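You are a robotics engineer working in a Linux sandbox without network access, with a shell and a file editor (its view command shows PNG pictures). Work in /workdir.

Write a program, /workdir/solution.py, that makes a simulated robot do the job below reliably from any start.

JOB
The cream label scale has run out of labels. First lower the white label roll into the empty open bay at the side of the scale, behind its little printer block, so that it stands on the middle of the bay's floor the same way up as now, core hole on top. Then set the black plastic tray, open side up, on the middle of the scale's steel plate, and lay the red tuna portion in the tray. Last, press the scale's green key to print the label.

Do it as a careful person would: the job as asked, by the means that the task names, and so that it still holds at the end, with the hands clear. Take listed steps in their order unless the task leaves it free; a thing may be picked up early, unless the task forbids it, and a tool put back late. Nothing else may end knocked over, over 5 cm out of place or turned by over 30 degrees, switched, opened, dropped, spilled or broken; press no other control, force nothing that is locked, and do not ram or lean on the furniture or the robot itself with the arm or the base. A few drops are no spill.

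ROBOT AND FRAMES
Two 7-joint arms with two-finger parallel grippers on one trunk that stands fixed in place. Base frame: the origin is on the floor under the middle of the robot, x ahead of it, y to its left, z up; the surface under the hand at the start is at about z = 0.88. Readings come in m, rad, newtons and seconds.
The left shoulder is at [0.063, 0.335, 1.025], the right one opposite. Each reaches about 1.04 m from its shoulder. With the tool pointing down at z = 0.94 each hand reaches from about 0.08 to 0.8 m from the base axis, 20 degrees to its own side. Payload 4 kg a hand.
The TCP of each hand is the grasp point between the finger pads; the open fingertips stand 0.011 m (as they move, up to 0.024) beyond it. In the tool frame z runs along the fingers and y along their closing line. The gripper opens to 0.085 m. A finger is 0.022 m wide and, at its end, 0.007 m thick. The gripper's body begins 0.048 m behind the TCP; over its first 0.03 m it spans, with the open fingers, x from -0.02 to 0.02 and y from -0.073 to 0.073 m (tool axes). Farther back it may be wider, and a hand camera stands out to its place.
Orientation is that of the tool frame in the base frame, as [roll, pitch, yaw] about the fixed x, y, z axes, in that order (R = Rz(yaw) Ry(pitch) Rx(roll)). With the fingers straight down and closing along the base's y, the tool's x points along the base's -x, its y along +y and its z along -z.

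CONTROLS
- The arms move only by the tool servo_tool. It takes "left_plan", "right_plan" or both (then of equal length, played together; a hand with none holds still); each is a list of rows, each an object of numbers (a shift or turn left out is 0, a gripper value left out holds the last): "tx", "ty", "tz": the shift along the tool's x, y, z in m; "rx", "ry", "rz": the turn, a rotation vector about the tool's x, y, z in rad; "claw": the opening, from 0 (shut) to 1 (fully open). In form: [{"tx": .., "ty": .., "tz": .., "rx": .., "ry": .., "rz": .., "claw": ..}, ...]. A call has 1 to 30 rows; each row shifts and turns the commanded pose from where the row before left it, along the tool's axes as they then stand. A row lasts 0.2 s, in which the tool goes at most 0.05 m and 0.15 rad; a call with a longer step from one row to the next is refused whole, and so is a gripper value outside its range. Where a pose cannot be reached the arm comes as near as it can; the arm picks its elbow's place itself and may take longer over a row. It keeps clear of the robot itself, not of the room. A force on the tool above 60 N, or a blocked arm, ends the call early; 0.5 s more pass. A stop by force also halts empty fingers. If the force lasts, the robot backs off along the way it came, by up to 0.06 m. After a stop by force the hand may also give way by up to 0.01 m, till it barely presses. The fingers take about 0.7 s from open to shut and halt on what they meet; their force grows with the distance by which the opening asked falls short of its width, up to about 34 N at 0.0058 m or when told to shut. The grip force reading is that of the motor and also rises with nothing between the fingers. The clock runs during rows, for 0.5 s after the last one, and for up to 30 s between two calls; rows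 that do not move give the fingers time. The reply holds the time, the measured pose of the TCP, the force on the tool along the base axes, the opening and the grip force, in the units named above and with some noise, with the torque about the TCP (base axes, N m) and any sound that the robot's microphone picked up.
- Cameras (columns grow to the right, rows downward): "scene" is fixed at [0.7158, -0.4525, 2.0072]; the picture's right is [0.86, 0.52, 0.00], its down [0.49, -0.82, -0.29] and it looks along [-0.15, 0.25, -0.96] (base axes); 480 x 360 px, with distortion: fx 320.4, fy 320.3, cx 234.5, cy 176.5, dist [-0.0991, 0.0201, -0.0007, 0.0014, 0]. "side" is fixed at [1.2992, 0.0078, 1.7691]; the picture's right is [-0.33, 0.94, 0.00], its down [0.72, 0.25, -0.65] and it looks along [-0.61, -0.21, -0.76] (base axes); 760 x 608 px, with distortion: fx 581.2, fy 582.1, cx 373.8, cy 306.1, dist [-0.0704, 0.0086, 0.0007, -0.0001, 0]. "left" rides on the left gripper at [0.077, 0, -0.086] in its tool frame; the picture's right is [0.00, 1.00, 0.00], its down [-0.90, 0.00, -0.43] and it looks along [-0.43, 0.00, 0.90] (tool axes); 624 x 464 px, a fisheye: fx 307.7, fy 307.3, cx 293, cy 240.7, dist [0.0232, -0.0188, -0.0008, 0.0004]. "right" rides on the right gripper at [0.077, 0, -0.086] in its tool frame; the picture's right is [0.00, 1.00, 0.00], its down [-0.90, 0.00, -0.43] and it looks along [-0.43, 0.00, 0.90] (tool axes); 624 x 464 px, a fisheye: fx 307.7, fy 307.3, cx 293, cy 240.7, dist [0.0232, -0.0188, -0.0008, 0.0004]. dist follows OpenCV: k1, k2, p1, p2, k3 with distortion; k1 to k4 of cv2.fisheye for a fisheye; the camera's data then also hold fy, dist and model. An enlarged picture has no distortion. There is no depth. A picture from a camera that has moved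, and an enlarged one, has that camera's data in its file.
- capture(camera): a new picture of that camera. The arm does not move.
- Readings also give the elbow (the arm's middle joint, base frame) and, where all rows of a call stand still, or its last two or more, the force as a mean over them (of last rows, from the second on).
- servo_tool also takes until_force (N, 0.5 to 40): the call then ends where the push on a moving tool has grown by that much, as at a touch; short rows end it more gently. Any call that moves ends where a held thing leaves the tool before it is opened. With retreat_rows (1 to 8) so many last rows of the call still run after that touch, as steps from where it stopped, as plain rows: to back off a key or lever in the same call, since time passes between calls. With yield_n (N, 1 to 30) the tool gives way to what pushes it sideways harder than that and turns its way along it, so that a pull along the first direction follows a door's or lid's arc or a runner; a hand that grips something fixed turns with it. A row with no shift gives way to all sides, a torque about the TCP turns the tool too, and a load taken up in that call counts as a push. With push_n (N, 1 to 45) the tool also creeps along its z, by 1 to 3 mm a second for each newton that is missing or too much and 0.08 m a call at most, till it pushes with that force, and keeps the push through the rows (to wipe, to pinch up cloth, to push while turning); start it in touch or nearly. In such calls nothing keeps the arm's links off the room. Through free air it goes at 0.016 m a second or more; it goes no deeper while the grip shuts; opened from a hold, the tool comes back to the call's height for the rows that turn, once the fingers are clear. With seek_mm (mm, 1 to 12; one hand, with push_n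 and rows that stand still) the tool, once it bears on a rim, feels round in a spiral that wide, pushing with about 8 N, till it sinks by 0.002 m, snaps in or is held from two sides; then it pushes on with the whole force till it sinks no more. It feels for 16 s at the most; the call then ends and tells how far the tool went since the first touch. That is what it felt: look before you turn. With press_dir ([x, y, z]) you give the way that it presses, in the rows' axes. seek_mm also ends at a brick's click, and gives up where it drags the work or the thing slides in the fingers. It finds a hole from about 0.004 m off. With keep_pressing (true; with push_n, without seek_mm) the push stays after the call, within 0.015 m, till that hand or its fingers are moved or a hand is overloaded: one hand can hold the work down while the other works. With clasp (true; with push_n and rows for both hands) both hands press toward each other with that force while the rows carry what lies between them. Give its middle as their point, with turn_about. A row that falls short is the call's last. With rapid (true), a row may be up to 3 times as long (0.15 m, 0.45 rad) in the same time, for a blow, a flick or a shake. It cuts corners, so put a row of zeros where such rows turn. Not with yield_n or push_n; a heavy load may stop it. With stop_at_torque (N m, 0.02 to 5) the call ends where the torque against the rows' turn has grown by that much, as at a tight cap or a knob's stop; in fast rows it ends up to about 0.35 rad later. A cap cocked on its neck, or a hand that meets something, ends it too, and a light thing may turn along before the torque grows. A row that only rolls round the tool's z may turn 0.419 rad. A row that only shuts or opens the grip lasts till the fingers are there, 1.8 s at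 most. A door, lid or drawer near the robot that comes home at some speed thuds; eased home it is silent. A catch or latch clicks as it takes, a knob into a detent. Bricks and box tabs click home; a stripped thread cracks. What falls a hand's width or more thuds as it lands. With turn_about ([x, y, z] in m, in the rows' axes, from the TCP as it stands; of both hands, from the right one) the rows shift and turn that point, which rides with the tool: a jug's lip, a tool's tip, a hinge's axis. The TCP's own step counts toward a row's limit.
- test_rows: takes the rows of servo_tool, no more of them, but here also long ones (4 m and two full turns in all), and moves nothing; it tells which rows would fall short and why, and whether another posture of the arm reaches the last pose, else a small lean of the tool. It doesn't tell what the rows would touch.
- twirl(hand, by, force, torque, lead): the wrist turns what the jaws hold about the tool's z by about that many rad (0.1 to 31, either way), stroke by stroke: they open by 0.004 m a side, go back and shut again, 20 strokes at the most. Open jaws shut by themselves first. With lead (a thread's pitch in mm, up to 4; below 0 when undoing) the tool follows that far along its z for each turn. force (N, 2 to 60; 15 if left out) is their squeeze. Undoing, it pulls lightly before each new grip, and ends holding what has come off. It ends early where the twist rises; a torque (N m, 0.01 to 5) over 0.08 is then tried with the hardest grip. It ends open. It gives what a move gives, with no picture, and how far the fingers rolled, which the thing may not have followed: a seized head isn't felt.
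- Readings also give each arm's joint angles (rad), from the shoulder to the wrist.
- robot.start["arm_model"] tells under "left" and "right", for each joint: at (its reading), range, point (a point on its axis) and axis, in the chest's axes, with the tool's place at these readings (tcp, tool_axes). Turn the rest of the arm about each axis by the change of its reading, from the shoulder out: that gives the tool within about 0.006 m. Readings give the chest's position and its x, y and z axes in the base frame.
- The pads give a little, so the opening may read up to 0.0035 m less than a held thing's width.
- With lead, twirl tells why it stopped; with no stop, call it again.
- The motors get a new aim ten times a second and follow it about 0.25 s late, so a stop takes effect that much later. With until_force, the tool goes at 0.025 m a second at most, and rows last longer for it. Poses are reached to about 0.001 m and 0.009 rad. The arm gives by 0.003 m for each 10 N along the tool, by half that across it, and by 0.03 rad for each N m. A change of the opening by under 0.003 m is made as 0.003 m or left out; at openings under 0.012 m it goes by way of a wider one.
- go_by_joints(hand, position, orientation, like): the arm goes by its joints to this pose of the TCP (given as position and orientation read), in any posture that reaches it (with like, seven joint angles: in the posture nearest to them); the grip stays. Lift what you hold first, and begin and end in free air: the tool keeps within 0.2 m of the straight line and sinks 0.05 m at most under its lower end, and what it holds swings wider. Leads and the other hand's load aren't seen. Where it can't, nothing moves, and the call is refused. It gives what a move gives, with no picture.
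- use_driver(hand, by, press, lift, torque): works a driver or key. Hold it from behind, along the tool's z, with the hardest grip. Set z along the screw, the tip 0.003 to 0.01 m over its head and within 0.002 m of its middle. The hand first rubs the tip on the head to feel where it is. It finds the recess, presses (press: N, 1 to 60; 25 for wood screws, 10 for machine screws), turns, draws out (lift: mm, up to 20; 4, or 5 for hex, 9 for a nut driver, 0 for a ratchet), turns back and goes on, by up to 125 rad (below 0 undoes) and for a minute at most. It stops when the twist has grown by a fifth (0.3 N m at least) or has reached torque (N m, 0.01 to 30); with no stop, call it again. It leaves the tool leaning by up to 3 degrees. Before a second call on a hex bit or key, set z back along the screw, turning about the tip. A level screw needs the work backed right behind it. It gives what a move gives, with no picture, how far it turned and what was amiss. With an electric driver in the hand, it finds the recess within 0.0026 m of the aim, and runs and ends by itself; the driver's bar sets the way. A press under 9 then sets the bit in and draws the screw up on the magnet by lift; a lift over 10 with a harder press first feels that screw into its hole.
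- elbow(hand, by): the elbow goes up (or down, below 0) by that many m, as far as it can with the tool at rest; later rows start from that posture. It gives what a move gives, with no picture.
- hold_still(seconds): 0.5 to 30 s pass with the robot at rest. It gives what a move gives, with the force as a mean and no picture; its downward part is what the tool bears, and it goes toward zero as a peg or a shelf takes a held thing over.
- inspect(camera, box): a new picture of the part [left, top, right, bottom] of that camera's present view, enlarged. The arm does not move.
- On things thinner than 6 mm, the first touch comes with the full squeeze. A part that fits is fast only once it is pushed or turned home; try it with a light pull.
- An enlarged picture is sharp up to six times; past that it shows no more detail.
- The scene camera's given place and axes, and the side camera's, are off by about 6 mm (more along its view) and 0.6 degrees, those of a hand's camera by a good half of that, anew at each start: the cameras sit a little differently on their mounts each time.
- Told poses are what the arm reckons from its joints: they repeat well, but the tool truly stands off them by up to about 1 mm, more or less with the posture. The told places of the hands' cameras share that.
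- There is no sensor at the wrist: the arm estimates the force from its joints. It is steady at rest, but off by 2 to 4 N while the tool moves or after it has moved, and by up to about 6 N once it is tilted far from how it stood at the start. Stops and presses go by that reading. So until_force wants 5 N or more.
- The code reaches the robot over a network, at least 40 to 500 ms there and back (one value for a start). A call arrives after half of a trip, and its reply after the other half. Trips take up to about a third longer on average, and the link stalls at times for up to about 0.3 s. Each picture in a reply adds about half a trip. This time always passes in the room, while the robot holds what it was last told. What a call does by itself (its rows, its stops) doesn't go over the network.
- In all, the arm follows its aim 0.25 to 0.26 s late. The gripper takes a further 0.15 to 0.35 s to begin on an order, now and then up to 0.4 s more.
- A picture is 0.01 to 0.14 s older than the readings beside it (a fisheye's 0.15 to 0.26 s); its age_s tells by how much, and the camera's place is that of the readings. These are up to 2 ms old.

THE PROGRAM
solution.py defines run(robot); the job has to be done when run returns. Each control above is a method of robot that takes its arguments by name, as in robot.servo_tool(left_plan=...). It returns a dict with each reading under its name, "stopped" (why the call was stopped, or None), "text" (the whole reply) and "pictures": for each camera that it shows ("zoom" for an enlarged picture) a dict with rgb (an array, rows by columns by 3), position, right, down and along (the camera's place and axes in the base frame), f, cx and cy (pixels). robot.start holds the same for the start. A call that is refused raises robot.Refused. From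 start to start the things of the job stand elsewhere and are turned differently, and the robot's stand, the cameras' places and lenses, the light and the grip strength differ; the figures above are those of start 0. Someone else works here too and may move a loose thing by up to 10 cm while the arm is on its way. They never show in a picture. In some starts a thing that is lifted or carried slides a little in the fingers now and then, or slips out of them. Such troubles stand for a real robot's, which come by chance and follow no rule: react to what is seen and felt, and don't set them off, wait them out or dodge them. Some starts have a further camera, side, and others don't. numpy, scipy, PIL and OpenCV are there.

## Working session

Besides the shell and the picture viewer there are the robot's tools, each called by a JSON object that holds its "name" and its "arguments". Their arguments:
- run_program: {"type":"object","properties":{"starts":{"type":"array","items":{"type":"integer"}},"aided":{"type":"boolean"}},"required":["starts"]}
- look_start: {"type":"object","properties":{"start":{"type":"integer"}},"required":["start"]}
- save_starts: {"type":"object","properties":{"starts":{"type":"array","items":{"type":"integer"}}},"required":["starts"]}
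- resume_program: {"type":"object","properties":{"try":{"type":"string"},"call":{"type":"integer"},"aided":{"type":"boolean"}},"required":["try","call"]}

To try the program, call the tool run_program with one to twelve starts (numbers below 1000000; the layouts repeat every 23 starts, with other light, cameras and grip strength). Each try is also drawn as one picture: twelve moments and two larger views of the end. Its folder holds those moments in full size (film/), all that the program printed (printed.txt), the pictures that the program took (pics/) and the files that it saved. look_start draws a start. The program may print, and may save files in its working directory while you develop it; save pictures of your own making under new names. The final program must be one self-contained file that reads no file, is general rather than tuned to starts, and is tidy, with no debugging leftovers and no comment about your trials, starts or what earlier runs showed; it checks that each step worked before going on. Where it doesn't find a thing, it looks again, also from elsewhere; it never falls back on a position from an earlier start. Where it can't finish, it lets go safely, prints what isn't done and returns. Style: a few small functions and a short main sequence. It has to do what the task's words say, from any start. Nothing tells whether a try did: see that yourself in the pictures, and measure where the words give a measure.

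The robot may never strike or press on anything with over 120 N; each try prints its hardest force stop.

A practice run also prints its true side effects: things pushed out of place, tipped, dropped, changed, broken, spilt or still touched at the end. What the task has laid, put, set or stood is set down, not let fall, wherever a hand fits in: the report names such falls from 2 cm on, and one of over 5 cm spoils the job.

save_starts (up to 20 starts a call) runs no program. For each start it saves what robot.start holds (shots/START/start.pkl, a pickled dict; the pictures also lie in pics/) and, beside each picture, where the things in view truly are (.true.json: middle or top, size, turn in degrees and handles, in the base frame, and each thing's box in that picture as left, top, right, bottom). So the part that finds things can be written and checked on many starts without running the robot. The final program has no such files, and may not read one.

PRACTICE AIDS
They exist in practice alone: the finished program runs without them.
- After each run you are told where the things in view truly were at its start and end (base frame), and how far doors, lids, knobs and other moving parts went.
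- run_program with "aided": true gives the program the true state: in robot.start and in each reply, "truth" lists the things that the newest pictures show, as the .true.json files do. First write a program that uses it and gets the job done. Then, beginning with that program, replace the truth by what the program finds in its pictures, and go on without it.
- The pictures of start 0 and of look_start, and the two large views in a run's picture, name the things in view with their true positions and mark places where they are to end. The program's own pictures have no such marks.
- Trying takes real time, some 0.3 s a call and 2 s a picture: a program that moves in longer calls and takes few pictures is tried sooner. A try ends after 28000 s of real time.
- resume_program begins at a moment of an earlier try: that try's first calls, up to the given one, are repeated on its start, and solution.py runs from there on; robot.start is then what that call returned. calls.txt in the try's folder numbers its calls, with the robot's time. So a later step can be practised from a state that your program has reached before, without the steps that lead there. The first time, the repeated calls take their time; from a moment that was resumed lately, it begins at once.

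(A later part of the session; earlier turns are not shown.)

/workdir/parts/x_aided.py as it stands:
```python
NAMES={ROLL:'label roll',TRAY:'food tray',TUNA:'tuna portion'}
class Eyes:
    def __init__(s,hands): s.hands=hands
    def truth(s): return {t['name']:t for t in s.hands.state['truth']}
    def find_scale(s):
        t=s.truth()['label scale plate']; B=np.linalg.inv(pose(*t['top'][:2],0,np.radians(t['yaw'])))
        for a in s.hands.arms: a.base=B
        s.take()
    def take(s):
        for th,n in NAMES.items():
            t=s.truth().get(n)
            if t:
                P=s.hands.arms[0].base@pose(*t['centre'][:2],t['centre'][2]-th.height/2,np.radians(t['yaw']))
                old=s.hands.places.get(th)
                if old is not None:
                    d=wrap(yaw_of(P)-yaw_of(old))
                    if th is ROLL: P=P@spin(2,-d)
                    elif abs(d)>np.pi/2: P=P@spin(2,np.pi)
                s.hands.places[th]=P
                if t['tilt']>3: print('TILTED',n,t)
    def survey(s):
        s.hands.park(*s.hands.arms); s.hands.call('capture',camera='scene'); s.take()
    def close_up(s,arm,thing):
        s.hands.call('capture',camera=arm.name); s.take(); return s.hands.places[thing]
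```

```bash
cd /workdir && grep -n -B8 -A1 "##" runs/008_start9/log.txt | cut -c1-200 | head -48
```

```text
34-32 t=70 servo l 4  [ 0.378 -0.326  0.972] F [-2.   0.3  0.6] gap 0.0853 0.0 q [-0.99  0.54 -0.01  1.51 -0.54  1.2   1.6 ] dq=0.01 arm_clear=0.143  
35-33 t=72 servo l 3  [ 0.378 -0.326  0.972] F [-2.   0.2  0.6] gap 0.0341 0.0 q [-0.99  0.54 -0.01  1.51 -0.54  1.2   1.6 ] dq=0.00 arm_clear=0.143  
36-34 t=75 servo l 13 7 [ 0.355 -0.307  0.919] F [-0.7  0.1 -0.5] gap 0.0341 0.2 q [-0.94  0.6  -0.03  1.59 -0.57  1.05  1.63] dq=0.00 arm_clear=0.092  
37-35 t=77 servo l 3  [ 0.355 -0.307  0.919] F [-0.7  0.1 -0.6] gap 0.0 34.5 q [-0.94  0.6  -0.03  1.59 -0.57  1.05  1.63] dq=0.00 arm_clear=0.092  
38-36 t=78 servo l 3  [ 0.355 -0.307  0.919] F [-0.7  0.1 -0.6] gap 0.0341 0.1 q [-0.94  0.6  -0.03  1.59 -0.57  1.05  1.63] dq=0.00 arm_clear=0.092  
39-37 t=81 servo l 9 12 [ 0.37  -0.32   0.955] F [-0.4 -0.2 -1.1] gap 0.0341 0.2 q [-0.97  0.56 -0.02  1.54 -0.55  1.15  1.61] dq=0.00 arm_clear=0.126  
40-38 t=83 servo l 4  [ 0.393 -0.338  1.007] F [-0.3  0.5 -0.6] gap 0.0341 0.1 q [-1.02  0.51 -0.    1.44 -0.52  1.31  1.58] dq=0.00 arm_clear=0.179  
41-39 t=85 servo l 3  [ 0.393 -0.338  1.007] F [-0.4  0.5 -0.6] gap 0.0853 0.1 q [-1.02  0.51 -0.    1.44 -0.52  1.31  1.58] dq=0.00 arm_clear=0.178  
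42:## tray: the tray is not in the grip
43-40 t=87 go_by l 0  [ 0.477 -0.289  1.114] F [-0.5 -0.4  0.4] gap 0.0853 0.2 q [-0.96  0.21  0.    1.44 -0.26  1.51  1.59] dq=0.01 arm_clear=0.261  
--
74-69 t=143 servo l 13 7 [ 0.192 -0.478  0.905] F [-2.1 -0.7 -0.6] gap 0.0853 0.0 q [-0.91  1.06 -0.96  1.15  1.48  1.16 -1.45] dq=0.01 arm_clear=0.071  
75-70 t=145 servo l 3  [ 0.193 -0.478  0.906] F [-2.5 -0.6  0. ] gap 0.0632 3.4 q [-0.91  1.06 -0.96  1.15  1.48  1.16 -1.45] dq=0.00 arm_clear=0.071  
76-71 t=147 servo l 3  [ 0.193 -0.478  0.905] F [-1.3 -0.2 -1. ] gap 0.0619 0.4 q [-0.91  1.06 -0.95  1.16  1.48  1.16 -1.47] dq=0.01 arm_clear=0.070 stopped in row 3 (left hand): the held thing left 
77-72 t=148 servo l 3  [ 0.192 -0.479  0.905] F [-1.6 -0.3 -0.5] gap 0.0564 0.0 q [-0.91  1.06 -0.95  1.16  1.48  1.15 -1.46] dq=0.00 arm_clear=0.070 stopped in row 3 (left hand): the held thing left 
78-73 t=150 servo l 3  [ 0.192 -0.479  0.905] F [-1.7 -0.4 -0.5] gap 0.0853 0.1 q [-0.91  1.06 -0.95  1.16  1.48  1.15 -1.46] dq=0.00 arm_clear=0.070  
79-74 t=153 servo l 10 12 [ 0.2   -0.456  0.937] F [-2.1 -0.1  0.9] gap 0.0853 0.0 q [-0.91  0.99 -0.96  1.2   1.44  1.19 -1.48] dq=0.01 arm_clear=0.102  
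80-75 t=155 servo l 4  [ 0.211 -0.423  0.985] F [-2.2 -0.6 -0.7] gap 0.0853 0.0 q [-0.9   0.9  -1.01  1.25  1.38  1.26 -1.48] dq=0.01 arm_clear=0.119  
81-76 t=156 servo l 3  [ 0.211 -0.423  0.985] F [-2.3 -0.7 -0.7] gap 0.0853 0.0 q [-0.9   0.9  -1.01  1.25  1.38  1.26 -1.48] dq=0.00 arm_clear=0.119  
82:## tuna: the tuna is not in the grip
83-77 t=160 go_by l 0  [ 0.451 -0.39   1.103] F [-0.2 -1.2 -1.5] gap 0.0853 0.1 q [-0.87  0.39 -0.44  1.35  0.66  1.47 -1.46] dq=0.06 arm_clear=0.259  
--
93-86 t=177 servo l 14 7 [ 0.19  -0.48   0.904] F [-0.6 -1.9  0.5] gap 0.0853 0.0 q [-0.92  1.07 -0.96  1.15  1.48  1.14 -1.43] dq=0.01 arm_clear=0.069  
94-87 t=179 servo l 3  [ 0.191 -0.48   0.904] F [-0.6 -1.6  0.3] gap 0.0624 0.0 q [-0.92  1.06 -0.96  1.15  1.48  1.14 -1.43] dq=0.00 arm_clear=0.069  
95-88 t=180 servo l 3  [ 0.191 -0.48   0.904] F [-0.6 -1.6  0.3] gap 0.0593 0.1 q [-0.92  1.06 -0.96  1.15  1.48  1.14 -1.43] dq=0.00 arm_clear=0.069  
96-89 t=181 servo l 3  [ 0.191 -0.48   0.904] F [-1.3 -1.3  0.5] gap 0.0564 0.7 q [-0.92  1.06 -0.96  1.15  1.48  1.14 -1.43] dq=0.00 arm_clear=0.069  
97-90 t=183 servo l 3  [ 0.191 -0.48   0.904] F [-0.8 -1.4  0.5] gap 0.0853 0.0 q [-0.92  1.06 -0.96  1.15  1.48  1.14 -1.43] dq=0.00 arm_clear=0.069  
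98-91 t=186 servo l 10 12 [ 0.198 -0.459  0.936] F [-1.  -1.2  0.3] gap 0.0853 0.0 q [-0.92  1.   -1.    1.2   1.45  1.19 -1.44] dq=0.01 arm_clear=0.101  
99-92 t=188 servo l 4  [ 0.21  -0.426  0.985] F [-1.6 -0.3  0.6] gap 0.0853 0.1 q [-0.92  0.9  -1.02  1.24  1.38  1.25 -1.45] dq=0.02 arm_clear=0.122  
100-93 t=189 servo l 3  [ 0.21  -0.426  0.985] F [-1.6 -0.3  0.6] gap 0.0853 0.1 q [-0.92  0.9  -1.02  1.24  1.38  1.25 -1.45] dq=0.00 arm_clear=0.121  
101:## tuna: the tuna is not in the grip
102-94 t=192 go_by l 0  [ 0.333 -0.426  1.042] F [-0.7 -2.3 -1.4] gap 0.0853 0.0 q [-0.88  0.63 -0.7   1.29  0.99  1.33 -1.42] dq=0.07 arm_clear=0.209  
--
113-104 t=211 servo l 13 7 [ 0.19  -0.481  0.905] F [-1.1 -1.6  0.5] gap 0.0853 0.1 q [-0.92  1.06 -0.96  1.16  1.48  1.13 -1.42] dq=0.00 arm_clear=0.070  
114-105 t=212 servo l 3  [ 0.19  -0.481  0.905] F [-1.1 -1.7  0.5] gap 0.0624 0.0 q [-0.92  1.06 -0.96  1.16  1.48  1.13 -1.42] dq=0.00 arm_clear=0.071  
115-106 t=214 servo l 3  [ 0.19  -0.481  0.905] F [-1.1 -1.7  0.5] gap 0.0593 0.1 q [-0.92  1.06 -0.96  1.16  1.48  1.13 -1.42] dq=0.00 arm_clear=0.071  
116-107 t=215 servo l 3  [ 0.19  -0.481  0.905] F [-1.4 -1.6  0.7] gap 0.0564 0.5 q [-0.92  1.06 -0.96  1.16  1.48  1.13 -1.42] dq=0.00 arm_clear=0.071  
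117-108 t=217 servo l 3  [ 0.19  -0.481  0.905] F [-1.2 -1.6  0.6] gap 0.0853 0.0 q [-0.92  1.06 -0.96  1.16  1.48  1.13 -1.42] dq=0.00 arm_clear=0.071  
118-109 t=220 servo l 10 12 [ 0.199 -0.459  0.937] F [-1.2 -0.7 -2. ] gap 0.0853 0.1 q [-0.93  1.   -0.99  1.21  1.45  1.18 -1.44] dq=0.01 arm_clear=0.102  
119-110 t=221 servo l 4  [ 0.211 -0.425  0.986] F [-0.8 -0.8  0.6] gap 0.0853 0.1 q [-0.93  0.9  -1.04  1.25  1.39  1.25 -1.44] dq=0.00 arm_clear=0.122  
120-111 t=223 servo l 3  [ 0.211 -0.425  0.986] F [-0.8 -0.8  0.7] gap 0.0853 0.1 q [-0.93  0.9  -1.04  1.25  1.39  1.25 -1.44] dq=0.00 arm_clear=0.122  
121:## tuna: the tuna is not in the grip
122-112 t=225 go_by l 0  [ 0.335 -0.426  1.041] F [-0.5 -1.1 -0.2] gap 0.0853 0.1 q [-0.89  0.63 -0.71  1.31  1.    1.33 -1.42] dq=0.07 arm_clear=0.207  
--
133-122 t=244 servo l 14 7 [ 0.189 -0.481  0.906] F [-0.8 -0.3  0.3] gap 0.0853 0.1 q [-0.92  1.06 -0.96  1.16  1.48  1.13 -1.42] dq=0.01 arm_clear=0.071  
134-123 t=246 servo l 3  [ 0.189 -0.482  0.906] F [-0.9  0.2  0.4] gap 0.0624 0.1 q [-0.92  1.06 -0.96  1.16  1.48  1.13 -1.42] dq=0.01 arm_clear=0.071  
135-124 t=248 servo l 3  [ 0.189 -0.482  0.906] F [-0.9  0.3  0.4] gap 0.0593 0.2 q [-0.92  1.06 -0.96  1.16  1.48  1.13 -1.42] dq=0.00 arm_clear=0.071  
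136-125 t=249 servo l 3  [ 0.189 -0.482  0.906] F [-1.3  0.4  0.6] gap 0.0564 0.8 q [-0.92  1.06 -0.96  1.16  1.48  1.13 -1.42] dq=0.00 arm_clear=0.071  
```

View /workdir/runs/008_start1/film.png

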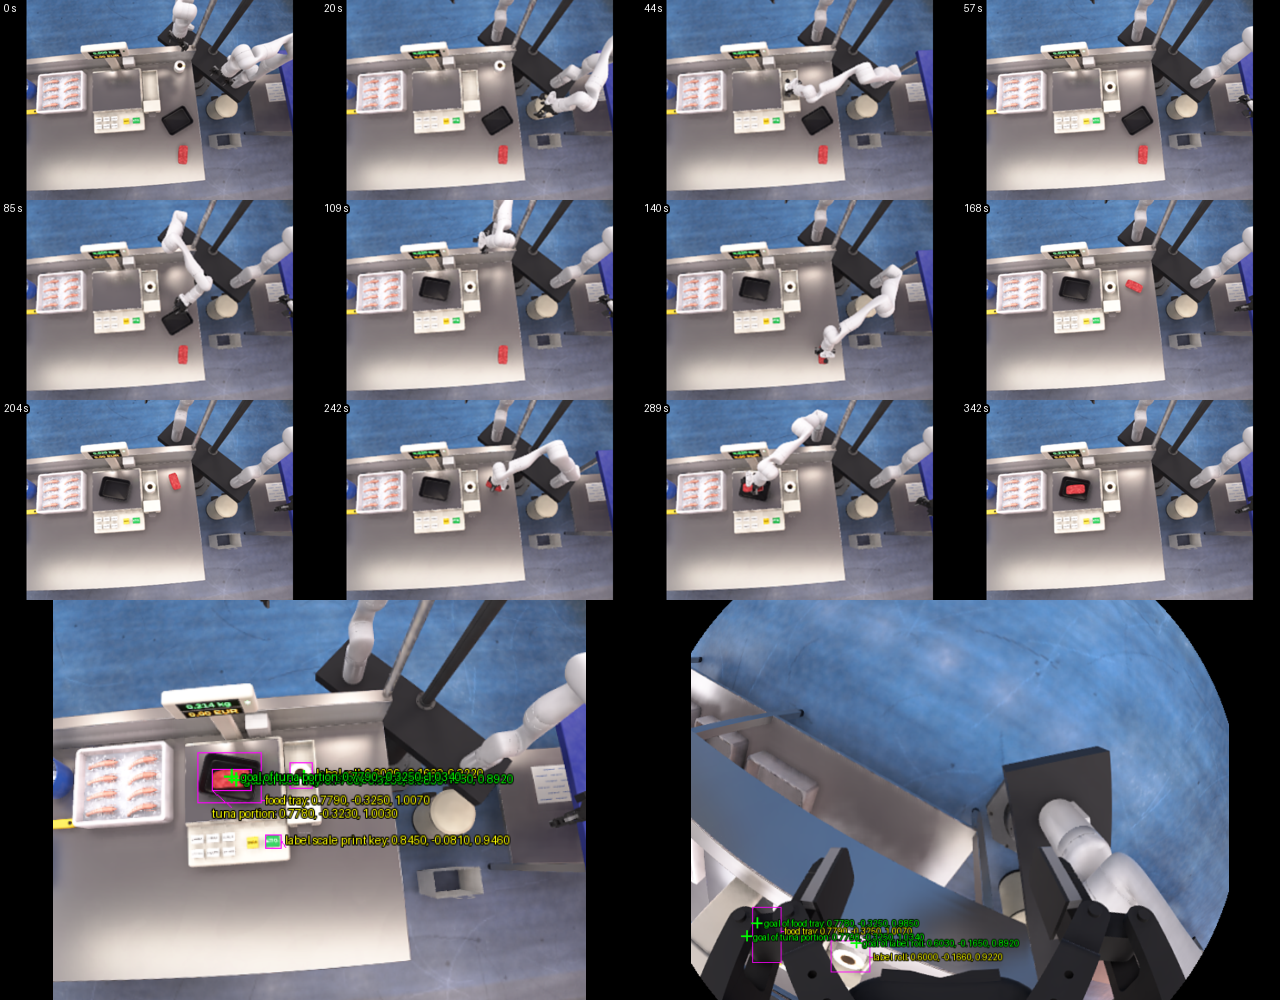

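```bash
cd /workdir; cat build.sh; wc -l parts/*; cat parts/a_base.py parts/b_arm.py
```

```text
#!/bin/bash
# usage: build.sh aided|dev|final
cd /workdir/parts
case $1 in
 aided) cat a_base.py b_arm.py c_plan.py e_move.py x_aided.py g_job.py y_log.py > ../solution.py;;
 dev) cat a_base.py b_arm.py c_plan.py d_see.py e_move.py f_eyes.py g_job.py y_log.py z_see_log.py > ../solution.py;;
 final) cat a_base.py b_arm.py c_plan.py d_see.py e_move.py f_eyes.py g_job.py > ../solution.py;;
esac
python -m py_compile ../solution.py && wc -l ../solution.py
  134 parts/a_base.py
  100 parts/b_arm.py
  191 parts/c_plan.py
  109 parts/e_move.py
  122 parts/g_job.py
   24 parts/x_aided.py
   33 parts/y_log.py
  713 total
"""Load the label roll, weigh the tuna in its tray and print the label.

All planning is done in the frame of the scale: its origin is on the floor under the middle of
the steel plate, x points to the side with the bay and y away from the keys.
"""
from collections import namedtuple
from itertools import combinations, product

import cv2
import numpy as np
from scipy.spatial.transform import Rotation

COUNTER, BAY, PLATE, KEY_TOP = 0.88, 0.892, 0.985, 0.953
GREEN_KEY, YELLOW_KEY = (0.125, -0.22), (0.055, -0.22)

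# Boxes are given as x from, x to, y from, y to, z from, z to.
KEYS = (-0.165, 0.15, -0.26, -0.18, 0.0, KEY_TOP)
DISPLAY = (-0.135, 0.14, 0.145, 0.195, 1.175, 1.305)
FURNITURE = [
    (-1.5, 0.577, -0.67, 0.215, 0.0, COUNTER),
    (-1.5, 0.577, 0.215, 0.25, 0.0, 1.06),      # backsplash
    (0.535, 0.57, 0.215, 0.25, 0.0, 2.5),       # pole
    (-0.7, -0.24, -0.2, 0.215, 0.0, 1.0),       # prawn crate
    (0.06, 0.14, 0.16, 0.215, 0.0, 1.04),       # socket box
    (-0.03, 0.03, 0.16, 0.19, 0.0, 1.2),        # column of the display
    (-0.175, 0.175, -0.15, 0.15, 0.0, PLATE),
    (-0.175, 0.175, -0.29, -0.15, 0.0, 0.94),   # keypad
    (0.175, 0.298, -0.17, -0.088, 0.0, PLATE),  # printer
    (0.21, 0.27, -0.2, -0.17, 0.0, 0.935),      # its lip
    (0.175, 0.292, -0.088, 0.143, 0.0, BAY),
    (0.292, 0.299, -0.088, 0.151, 0.0, 0.917),  # walls of the bay
    (0.175, 0.299, 0.143, 0.151, 0.0, 0.917),
    KEYS,
]
TRUNK = [(-0.11, 0.03, -0.05, 0.05, 0.0, 2.5), (-1.0, -0.25, -1.5, 1.5, 0.0, 2.5),
         (-0.12, 0.16, -0.47, 0.47, 0.0, 0.75), (0.01, 0.11, 0.28, 0.38, 0.0, 0.95),
         (0.01, 0.11, -0.38, -0.28, 0.0, 0.95)]
TRAY_FLOOR = 0.003
TRAY_WALLS = [(-0.099, 0.099, 0.068, 0.074, 0.0, 0.045), (-0.099, 0.099, -0.074, -0.068, 0.0, 0.045),
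              (0.091, 0.099, -0.074, 0.074, 0.0, 0.045), (-0.099, -0.091, -0.074, 0.074, 0.0, 0.045)]

# half: half length and width; corner: radius of the outline's corners; taper: how much narrower
# the foot is; wide: gap between the fingers around it; slack: how far off its place it may end.
Thing = namedtuple("Thing", "name half corner height taper wide slack")
ROLL = Thing("label roll", (0.04, 0.04), 0.04, 0.06, 0.0, 0.085, 0.009)
TRAY = Thing("tray", (0.099, 0.074), 0.025, 0.045, 0.012, 0.034, 0.015)
TUNA = Thing("tuna", (0.065, 0.033), 0.018, 0.028, 0.0, 0.085, 0.02)
THINGS = (ROLL, TRAY, TUNA)


class Stuck(Exception):
    """The job cannot be carried on."""


class Retry(Exception):
    """A step did not work and has to begin again with a fresh look."""


# ---------------------------------------------------------------- geometry (4 x 4 poses, stacked)

def spin(axis, angle):
    angle = np.asarray(angle, float)
    out = np.tile(np.eye(4), angle.shape + (1, 1))
    i, j = (axis + 1) % 3, (axis + 2) % 3
    out[..., i, i] = out[..., j, j] = np.cos(angle)
    out[..., j, i], out[..., i, j] = np.sin(angle), -np.sin(angle)
    return out


def pose(x=0.0, y=0.0, z=0.0, yaw=0.0):
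    x, y, z, yaw = np.broadcast_arrays(x, y, z, yaw)
    out = spin(2, yaw)
    out[..., :3, 3] = np.stack([x, y, z], -1)
    return out


def rigid(axes, position):
    out = np.eye(4)
    out[:3, :3], out[:3, 3] = axes, position
    return out


def pointing(yaw, tilt):
    """Tool axes with the fingers down, then tilted toward yaw with the hand camera on top."""
    return spin(2, yaw) @ spin(1, -tilt) @ spin(0, np.pi)


def moved(frame, points):
    return points @ np.swapaxes(frame[..., :3, :3], -1, -2) + frame[..., None, :3, 3]


def yaw_of(frame):
    return np.arctan2(frame[..., 1, 0], frame[..., 0, 0])


def wrap(angle):
    return (angle + np.pi) % (2 * np.pi) - np.pi


def length(vectors):
    return np.linalg.norm(vectors, axis=-1)


def apart(a, b):
    return length(a[..., :3, 3] - b[..., :3, 3])


def along(corners, count):
    """Evenly spaced points on a polyline."""
    corners = np.asarray(corners, float)
    run = np.r_[0, np.cumsum(length(np.diff(corners, axis=0)) + 1e-9)]
    return np.column_stack([np.interp(np.linspace(0, run[-1], count), run, c) for c in corners.T])


def outline(half, corner, count):
    """Points on a rounded rectangle at z = 0, and its outward normals there."""
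    half = np.r_[half, 0.0]
    box = along(half * [(1, 1, 0), (-1, 1, 0), (-1, -1, 0), (1, -1, 0), (1, 1, 0)], 2 * count + 1)[1::2]
    core = np.maximum(half - corner, 0)
    inner = np.clip(box, -core, core)
    normals = (box - inner) / length(box - inner)[:, None]
    return inner + corner * normals, normals


def box_distance(points, boxes):
    """Distance from each point to the nearest box, below zero inside."""
    boxes = np.array(boxes, np.float32)
    points = points.astype(np.float32)
    out = [np.maximum(boxes[:, 2 * k] - points[..., k, None], points[..., k, None] - boxes[:, 2 * k + 1])
           for k in range(3)]
    outside = np.sqrt(sum(np.maximum(o, 0) ** 2 for o in out))
    return (outside + np.minimum(np.maximum(np.maximum(out[0], out[1]), out[2]), 0)).min(-1)


# ---------------------------------------------------------------- the arms

UPPER_ARM, FOREARM, HAND = 0.421, 0.314, 0.31
SWIVELS = np.radians([-50, -25, 0, 25, 50])


def fingertip(gap):
    """How far the fingertips stand beyond the TCP."""
    return np.sqrt(0.0571 ** 2 - (gap / 2 - 0.005) ** 2) - 0.032


def hand_balls(gap):
    """Balls that fill the hand: x, y, z in the tool frame, radius, clearance wished for."""
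    tip, y = fingertip(gap), gap / 2
    finger = [(0.007, y + 0.0035, tip - 0.004, 0.004, 0.002), (-0.007, y + 0.0035, tip - 0.004, 0.004, 0.002),
              (0, y + 0.005, tip - 0.022, 0.008, 0.004), (0.006, y + 0.025, tip - 0.051, 0.006, 0.003),
              (-0.006, y + 0.025, tip - 0.051, 0.006, 0.003), (0, 0.06, -0.08, 0.014, 0.015),
              (0, 0.018, -0.07, 0.022, 0.015), (0.055, 0.03, -0.15, 0.026, 0.025)]
    middle = [(0.077, 0, -0.09, 0.025, 0.025), (0, 0, -0.105, 0.04, 0.02), (0, 0, -0.155, 0.047, 0.025),
              (0, 0, -0.205, 0.047, 0.035), (0, 0, -0.255, 0.05, 0.04), (0, 0, -HAND, 0.058, 0.045)]
    return np.vstack([finger, np.array(finger) * [1, -1, 1, 1, 1], middle])


class Arm:
    """Kinematics of one arm, for whole stacks of postures at a time."""

    def __init__(self, start, name):
        model = start["arm_model"][name]
        chest = rigid(np.transpose(start["chest axes"]), start["chest position"])
        axes = np.array(model["axis"]) @ chest[:3, :3].T
        self.name, self.base, self.limits = name, np.eye(4), np.array(model["range"])
        self.axes, self.points = axes / length(axes)[:, None], moved(chest, np.array(model["point"]))
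        self.twists = np.zeros((7, 4, 4))
        self.twists[:, :3, :3] = np.cross(np.eye(3), self.axes[:, None])
        self.twists[:, :3, 3] = np.cross(self.points, self.axes)
        self.given = np.array(model["at"])
        self.tool = chest @ rigid(Rotation.from_matrix(np.transpose(model["tool_axes"])).as_matrix(), model["tcp"])
        self.upright, _, upright_axes = self.chain(np.zeros(7))
        self.signs = np.sign(upright_axes.sum(1))
        self.rest = self.signs * [0.9 if name == "left" else -0.9, -0.1, 0, 1.45, 0, 1.7, 0]

    def chain(self, joints):
        """The tool's pose, and a point on each joint's axis with its direction."""
        frame, points, axes = self.base, [], []
        for k, twist in enumerate(self.twists):
            angle = (joints[..., k] - self.given[k])[..., None, None]
            frame = frame @ (np.eye(4) + np.sin(angle) * twist + (1 - np.cos(angle)) * (twist @ twist))
            points.append(frame[..., :3, :3] @ self.points[k] + frame[..., :3, 3])
            axes.append(frame[..., :3, :3] @ self.axes[k])
        return frame @ self.tool, np.stack(points, -2), np.stack(axes, -2)

    def follow(self, joints, goal, steps=4):
        """Reach a nearby pose with the least joint motion, as the servo does."""
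        for _ in range(steps):
            tool, points, axes = self.chain(joints)
            turn = np.cross(tool[..., :3, :3], goal[..., :3, :3], axis=-2).sum(-1) / 2
            error = np.concatenate([goal[..., :3, 3] - tool[..., :3, 3], 0.3 * turn], -1)
            rates = np.concatenate([np.cross(axes, tool[..., None, :3, 3] - points), 0.3 * axes], -1)
            push = np.linalg.solve(np.swapaxes(rates, -1, -2) @ rates + 1e-4 * np.eye(6), error[..., None])
            joints = joints + np.clip((rates @ push)[..., 0], -0.4, 0.4)
        return joints

    def postures(self, goal):
        """Postures that reach a pose, one for each swivel of the elbow about the shoulder-wrist line."""
        local = (np.linalg.inv(self.base) @ goal)[..., None, :, :]
        line = local[..., :3, 3] - HAND * local[..., :3, 2] - self.points[1]
        far = np.clip(length(line), 0.2, UPPER_ARM + FOREARM - 1e-3)
        bend = np.arccos((far ** 2 - UPPER_ARM ** 2 - FOREARM ** 2) / (2 * UPPER_ARM * FOREARM))
        lean = np.arcsin(FOREARM * np.sin(bend) / far)
        upper = (spin(2, np.arctan2(line[..., 1], line[..., 0])) @ spin(1, np.arccos(line[..., 2] / length(line)))
                 @ spin(2, SWIVELS) @ spin(1, -lean))
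        wrist = np.swapaxes(upper @ spin(1, bend), -1, -2) @ local @ np.linalg.inv(self.upright)
        joints = np.stack([*zyz(upper, 2), bend + 0 * SWIVELS, *zyz(wrist, 0)], -1) * self.signs
        return self.follow(joints, goal[..., None, :, :], 2)

    def balls(self, joints, gap):
        """Centres, radii and wished clearances of the balls that fill the arm and its hand."""
        tool, points, _ = self.chain(joints)
        share = np.linspace(0.3, 1, 6)[:, None]
        upper = points[..., 1:2, :] * (1 - share) + points[..., 3:4, :] * share
        share = np.linspace(0.2, 0.8, 4)[:, None]
        lower = points[..., 3:4, :] * (1 - share) + points[..., 5:6, :] * share
        hand = hand_balls(gap)
        radii = np.r_[[0.052] * 5, 0.066, [0.048] * 4, hand[:, 3]]
        return np.concatenate([upper, lower, moved(tool, hand[:, :3])], -2), radii, np.r_[[0.05] * 10, hand[:, 4]]

    def freedom(self, joints):
        """1 for a supple posture, 0 at a joint's stop, a straight elbow or a straight wrist."""
        room = np.minimum(joints - self.limits[:, 0], self.limits[:, 1] - joints) / [.6, .4, .6, .3, .6, .15, .5]
        return np.minimum(room.min(-1), np.minimum(joints[..., 3] - 0.15, abs(joints[..., 5]) - 0.1) / 0.5)


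def zyz(frame, small):
    """Turns about z, y and z that make up these axes, the one numbered small under a quarter turn."""
    angles = [np.arctan2(frame[..., 1, 2], frame[..., 0, 2]), np.arccos(np.clip(frame[..., 2, 2], -1, 1)),
              np.arctan2(frame[..., 2, 1], -frame[..., 2, 0])]
    flip = abs(angles[small]) > np.pi / 2
    return wrap(angles[0] + np.pi * flip), np.where(flip, -angles[1], angles[1]), wrap(angles[2] + np.pi * flip)
```

```bash
cd /workdir; cat parts/c_plan.py
```

```text
# ---------------------------------------------------------------- planning

HOVER = 0.10        # the hand looks at a thing from this far back along its fingers
LIFT = 0.025        # a carried thing stays this far above what is under it
CELL = 0.005        # of the height map, which spans 2 m about the scale
WAYPOINTS = [(0.44, -0.37), (0.43, -0.125), (0.41, 0.02), (0.19, -0.12)]
SPOTS = [(0.42, 0.02), (0.43, 0.08), (0.44, -0.08), (0.45, -0.2), (0.44, -0.33), (0.33, -0.42)]

# pick and hold: the tool's pose in the frame of a thing, before and after the fingers have closed.
Grasps = namedtuple("Grasps", "pick hold cost")
Leg = namedtuple("Leg", "worth arm joints pick hold route end")


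def grasps_of(thing):
    found = []
    if thing is ROLL:
        for yaw, tilt in product(np.radians(range(0, 360, 15)), np.radians([0, 15, 25, 32])):
            hold = pose(z=0.043) @ pointing(yaw, tilt)
            found.append((hold, hold, 0.2 * tilt))
    elif thing is TRAY:
        for side, shift, flip, tilt in product(range(4), (-1, 0, 1), (0, np.pi), np.radians([0, 15, 28, 40])):
            run, out = (0.018, 0.0925) if side % 2 else (0.035, 0.0675)
            hold = spin(2, side * np.pi / 2) @ pose(shift * run, out, 0.04) @ spin(0, -0.14) @ pointing(flip, tilt)
            found.append((hold, hold, 0.2 * tilt + 0.06 * abs(shift) + 0.1 * (side % 2)))
    else:
        for flip, tilt, back, skew in product((0, np.pi), np.radians([0, 15, 27, 36, 45, 55]), (0, 0.012),
                                              (-0.26, 0, 0.26)):
            high = 0.004 + 0.018 * np.cos(tilt) + 0.011 * np.sin(tilt)
            hold = spin(2, flip) @ pose(-back - 0.007 * np.sin(tilt), 0, high) @ pointing(0.0, tilt)
            found.append((spin(2, skew) @ hold, hold, 0.25 * tilt ** 2 + 15 * back + abs(skew)))
    return Grasps(*map(np.array, zip(*found)))


def gap_for(thing, place):
    """How wide the fingers open around a thing; in the tray there is little room beside the tuna."""
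    return 0.072 if thing is TUNA and place[2, 3] > PLATE else thing.wide


def boxes_of(thing):
    (x, y), z = thing.half, thing.height
    if thing is TRAY:
        return TRAY_WALLS + [(-x, x, -y, y, 0.0, TRAY_FLOOR)]
    return [(-x, x, -y, y, 0.0, z)]


class Room:
    """What one arm has to keep clear of: the furniture, the robot and the things it does not handle."""

    def __init__(self, places, other, other_joints):
        self.things = [(place, boxes_of(thing)) for thing, place in places.items()]
        self.solids = [(np.eye(4), FURNITURE + [DISPLAY]), (other.base, TRUNK)] + self.things
        centres, radii, _ = other.balls(other_joints, 0.085)
        self.others = centres[radii > 0.02], radii[radii > 0.02]
        self.heights = np.zeros((400, 400), np.float32)
        for frame, boxes in [(np.eye(4), FURNITURE)] + self.things:
            for x0, x1, y0, y1, _, top in boxes:
                corners = moved(frame, np.array([(x0, y0, top), (x1, y0, top), (x1, y1, top), (x0, y1, top)]))
                cells = np.round((corners[:, 1::-1] + 1) / CELL).astype(np.int32)
                self.heights = np.maximum(self.heights, cv2.fillConvexPoly(0 * self.heights, cells, corners[0, 2]))

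    def height(self, points):
        cells = np.clip(np.round((points[..., :2] + 1) / CELL).astype(int), 0, 399)
        return self.heights[cells[..., 0], cells[..., 1]]

    def under(self, thing, frames, margin):
        """The highest top under a thing's outline, widened by a margin."""
        points, normals = outline(thing.half, thing.corner, 32)
        rim = points + normals * np.asarray(margin)[..., None, None]
        return self.height(moved(frames, np.concatenate([rim, 0.7 * rim, 0.3 * rim], -2))).max(-1)

    def clearance(self, arm, joints, gap):
        """1 where every part of the arm has all the clearance it wishes for, 0 where one touches."""
        centres, radii, wished = arm.balls(joints, gap)
        free = np.min([box_distance(moved(np.linalg.inv(f), centres), boxes) for f, boxes in self.solids], 0)
        big = radii > 0.02
        to_other = (length(centres[..., big, None, :] - self.others[0]) - self.others[1]).min(-1)
        free[..., big] = np.minimum(free[..., big], to_other - 0.02)
        return np.minimum(((free - radii) / wished).min(-1), 1)

    def ease(self, arm, joints, goal, gap):
        """How well these postures serve to hold the tool at goal: 1 at best, not at all below 0."""
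        ease = np.minimum(arm.freedom(joints), 1 - apart(arm.chain(joints)[0], goal) / 0.004)
        good = ease > 0
        ease[good] = np.minimum(ease[good], self.clearance(arm, joints[good], gap))
        return ease

    def visit(self, arm, goals, gap):
        """Postures that hover before these poses, and their ease both there and at the poses."""
        hover = goals @ pose(z=-HOVER)
        joints = arm.postures(hover)
        down = arm.follow(joints, goals[..., None, :, :])
        return joints, np.minimum(self.ease(arm, joints, hover[..., None, :, :], 0.085),
                                  self.ease(arm, down, goals[..., None, :, :], gap))

    def trace(self, arm, joints, path, gaps):
        """The least ease along a path of poses that the servo follows from these postures."""
        least = 1.0
        for k, gap in enumerate(gaps):
            joints = arm.follow(joints, path[:, k])
            least = np.minimum(least, self.ease(arm, joints, path[:, k], gap))
        return least

    def carry(self, thing, route, start, end):
        """Poses of a thing on its way along a route, a little above whatever is under it."""
        x, y = along([start[:2, 3], *route, end[:2, 3]], 24).T
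        turned = wrap(yaw_of(end) - yaw_of(start)) * np.clip(np.linspace(-0.1, 1.4, 24), 0, 1)
        frames = pose(x, y, 0.0, yaw_of(start) + turned)
        tops = self.under(thing, frames, np.r_[-0.006, 0.004, [0.015] * 20, 0.008, 0.004])
        tops = np.maximum(tops, np.r_[start[2, 3], [COUNTER] * 22, end[2, 3]])
        tops = np.max([tops, np.r_[tops[1:], 0], np.r_[0, tops[:-1]]], 0)
        frames[:, 2, 3] = np.minimum(tops, 1.06) + LIFT
        return frames

    def route(self, thing, start, end):
        """A short way on which the thing hangs low over its support, and not over the keys."""
        def risk(route):
            way = self.carry(thing, route, start, end)[:, :3, 3]
            drop = np.minimum(way[:, 2] - self.height(way), 0.3)
            over_keys = box_distance(way * [1, 1, 0], [KEYS]) < 0.05
            return length(np.diff(way[:, :2], axis=0)).sum() * np.mean(1 + 400 * drop ** 2 + 60 * over_keys)
        routes = [list(r) for n in range(4) for r in combinations(WAYPOINTS, n)]
        return min(routes + [r[::-1] for r in routes if len(r) > 1], key=risk)

    def leg_path(self, thing, leg, start):
        """The tool's poses from the hover before a thing to the hover behind its new place, and the gaps."""
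        pick, put = start @ leg.pick, leg.end @ leg.hold
        carried = self.carry(thing, leg.route, pick @ np.linalg.inv(leg.hold), leg.end) @ leg.hold
        path = np.array([pick @ pose(z=-HOVER), pick, *carried, put, put @ pose(z=-HOVER)])
        return path, [gap_for(thing, start)] * 2 + [gap_for(thing, leg.end)] * (len(path) - 2)

    def best_leg(self, arm, thing, start, ends):
        """The best way for one arm to take a thing from start to one of these ends, or None."""
        grasps = grasps_of(thing)
        joints, at_start = self.visit(arm, start @ grasps.pick, gap_for(thing, start))
        usable = np.flatnonzero(at_start.max(1) > 0.1)
        if not len(usable):
            return None
        at_end = self.visit(arm, ends @ grasps.hold[usable, None], gap_for(thing, ends[0]))[1].max(-1)
        turns = wrap(yaw_of(ends) - yaw_of(start))
        askew = abs(np.sin(turns - turns[0])) * (thing is not ROLL)
        costs = grasps.cost[usable, None, None] + (0.05 * abs(turns) + 0.4 * askew)[:, None] + 0.1 * abs(SWIVELS)
        hopes = np.minimum(at_start[usable, None], at_end[..., None]) - costs
        order = [i for i in np.argsort(-hopes, axis=None)[:80] if hopes.flat[i] + costs.flat[i] > 0.1]
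        if not order:
            return None
        route = self.route(thing, start, ends[abs(turns).argmin()])
        legs = [Leg(0.0, arm, joints[usable[g], s], grasps.pick[usable[g]], grasps.hold[usable[g]], route, ends[e])
                for g, e, s in zip(*np.unravel_index(order, hopes.shape))]
        paths, gaps = zip(*(self.leg_path(thing, leg, start) for leg in legs))
        eases = self.trace(arm, np.array([leg.joints for leg in legs]), np.array(paths), gaps[0])
        worths = np.where(eases > 0.1, eases - costs.flat[order], -np.inf)
        return legs[worths.argmax()]._replace(worth=worths.max()) if eases.max() > 0.1 else None

    def transit(self, arm, start, goal, gap, rng):
        """The posture to pass through for the clearest move by the joints, or None if there is none."""
        spread = np.linspace(0, 1, 240)[:, None] * [0.7, 0.5, 0.7, 0.5, 0.6, 0.5, 1.0]
        anchors = np.array([(start + goal) / 2, start, goal, np.r_[arm.rest[:6], goal[6]]])[np.arange(240) % 4]
        vias = np.clip(anchors + spread * rng.normal(size=spread.shape), *(arm.limits + [0.1, -0.1]).T)
        ways = np.array([np.vstack([np.linspace(start, via, 14), np.linspace(via, goal, 14)]) for via in vias])
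        clear = self.clearance(arm, ways, gap)
        ends = [clear[0, k] + 1.5 * length((ways - ways[:, k, None])[..., :6]) for k in (0, -1)]
        lack = (np.minimum(np.minimum(*ends), 1) - clear).max(1)
        safe = clear.min(1) > min(0.15, clear[0, 0] - 0.05, clear[0, -1] - 0.05)
        travel = (abs(np.diff(ways, axis=1)) @ [1, 1, 0.6, 0.8, 0.3, 0.3, 0.1]).sum(1)
        return vias[np.where(safe, lack + 0.1 * travel, np.inf).argmin()] if safe.any() else None


def worth(leg):
    return leg.worth if leg else -np.inf


def plan_leg(rooms, thing, start, ends):
    """The next leg: to the goal, or to a free spot on the counter from where it is reached better."""
    def best(begin, finishes):
        return max((room.best_leg(arm, thing, begin, finishes) for arm, room in rooms.items()), key=worth)

    chosen = best(start, ends)
    bar = worth(chosen) + 0.25
    room = next(iter(rooms.values()))
    for (x, y), yaw in product(SPOTS, [0] if thing is ROLL else np.radians([0, 30, 60, 90, 120, 150])):
        spots = pose(x, y, COUNTER, yaw + np.radians(range(0, 360, 15 if thing is ROLL else 180)))
        if bar > 0.65 and (x, y) != SPOTS[0] or worth(chosen) > 0.4 and chosen.end[2, 3] > COUNTER:
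            break
        if room.under(thing, spots[0], 0.03) < COUNTER + 0.002:
            onward = worth(best(spots[0], ends))
            first = best(start, spots) if onward > bar else None
            if first and min(first.worth + 0.3, onward) > bar:
                chosen, bar = first, min(first.worth + 0.3, onward)
    return chosen
```

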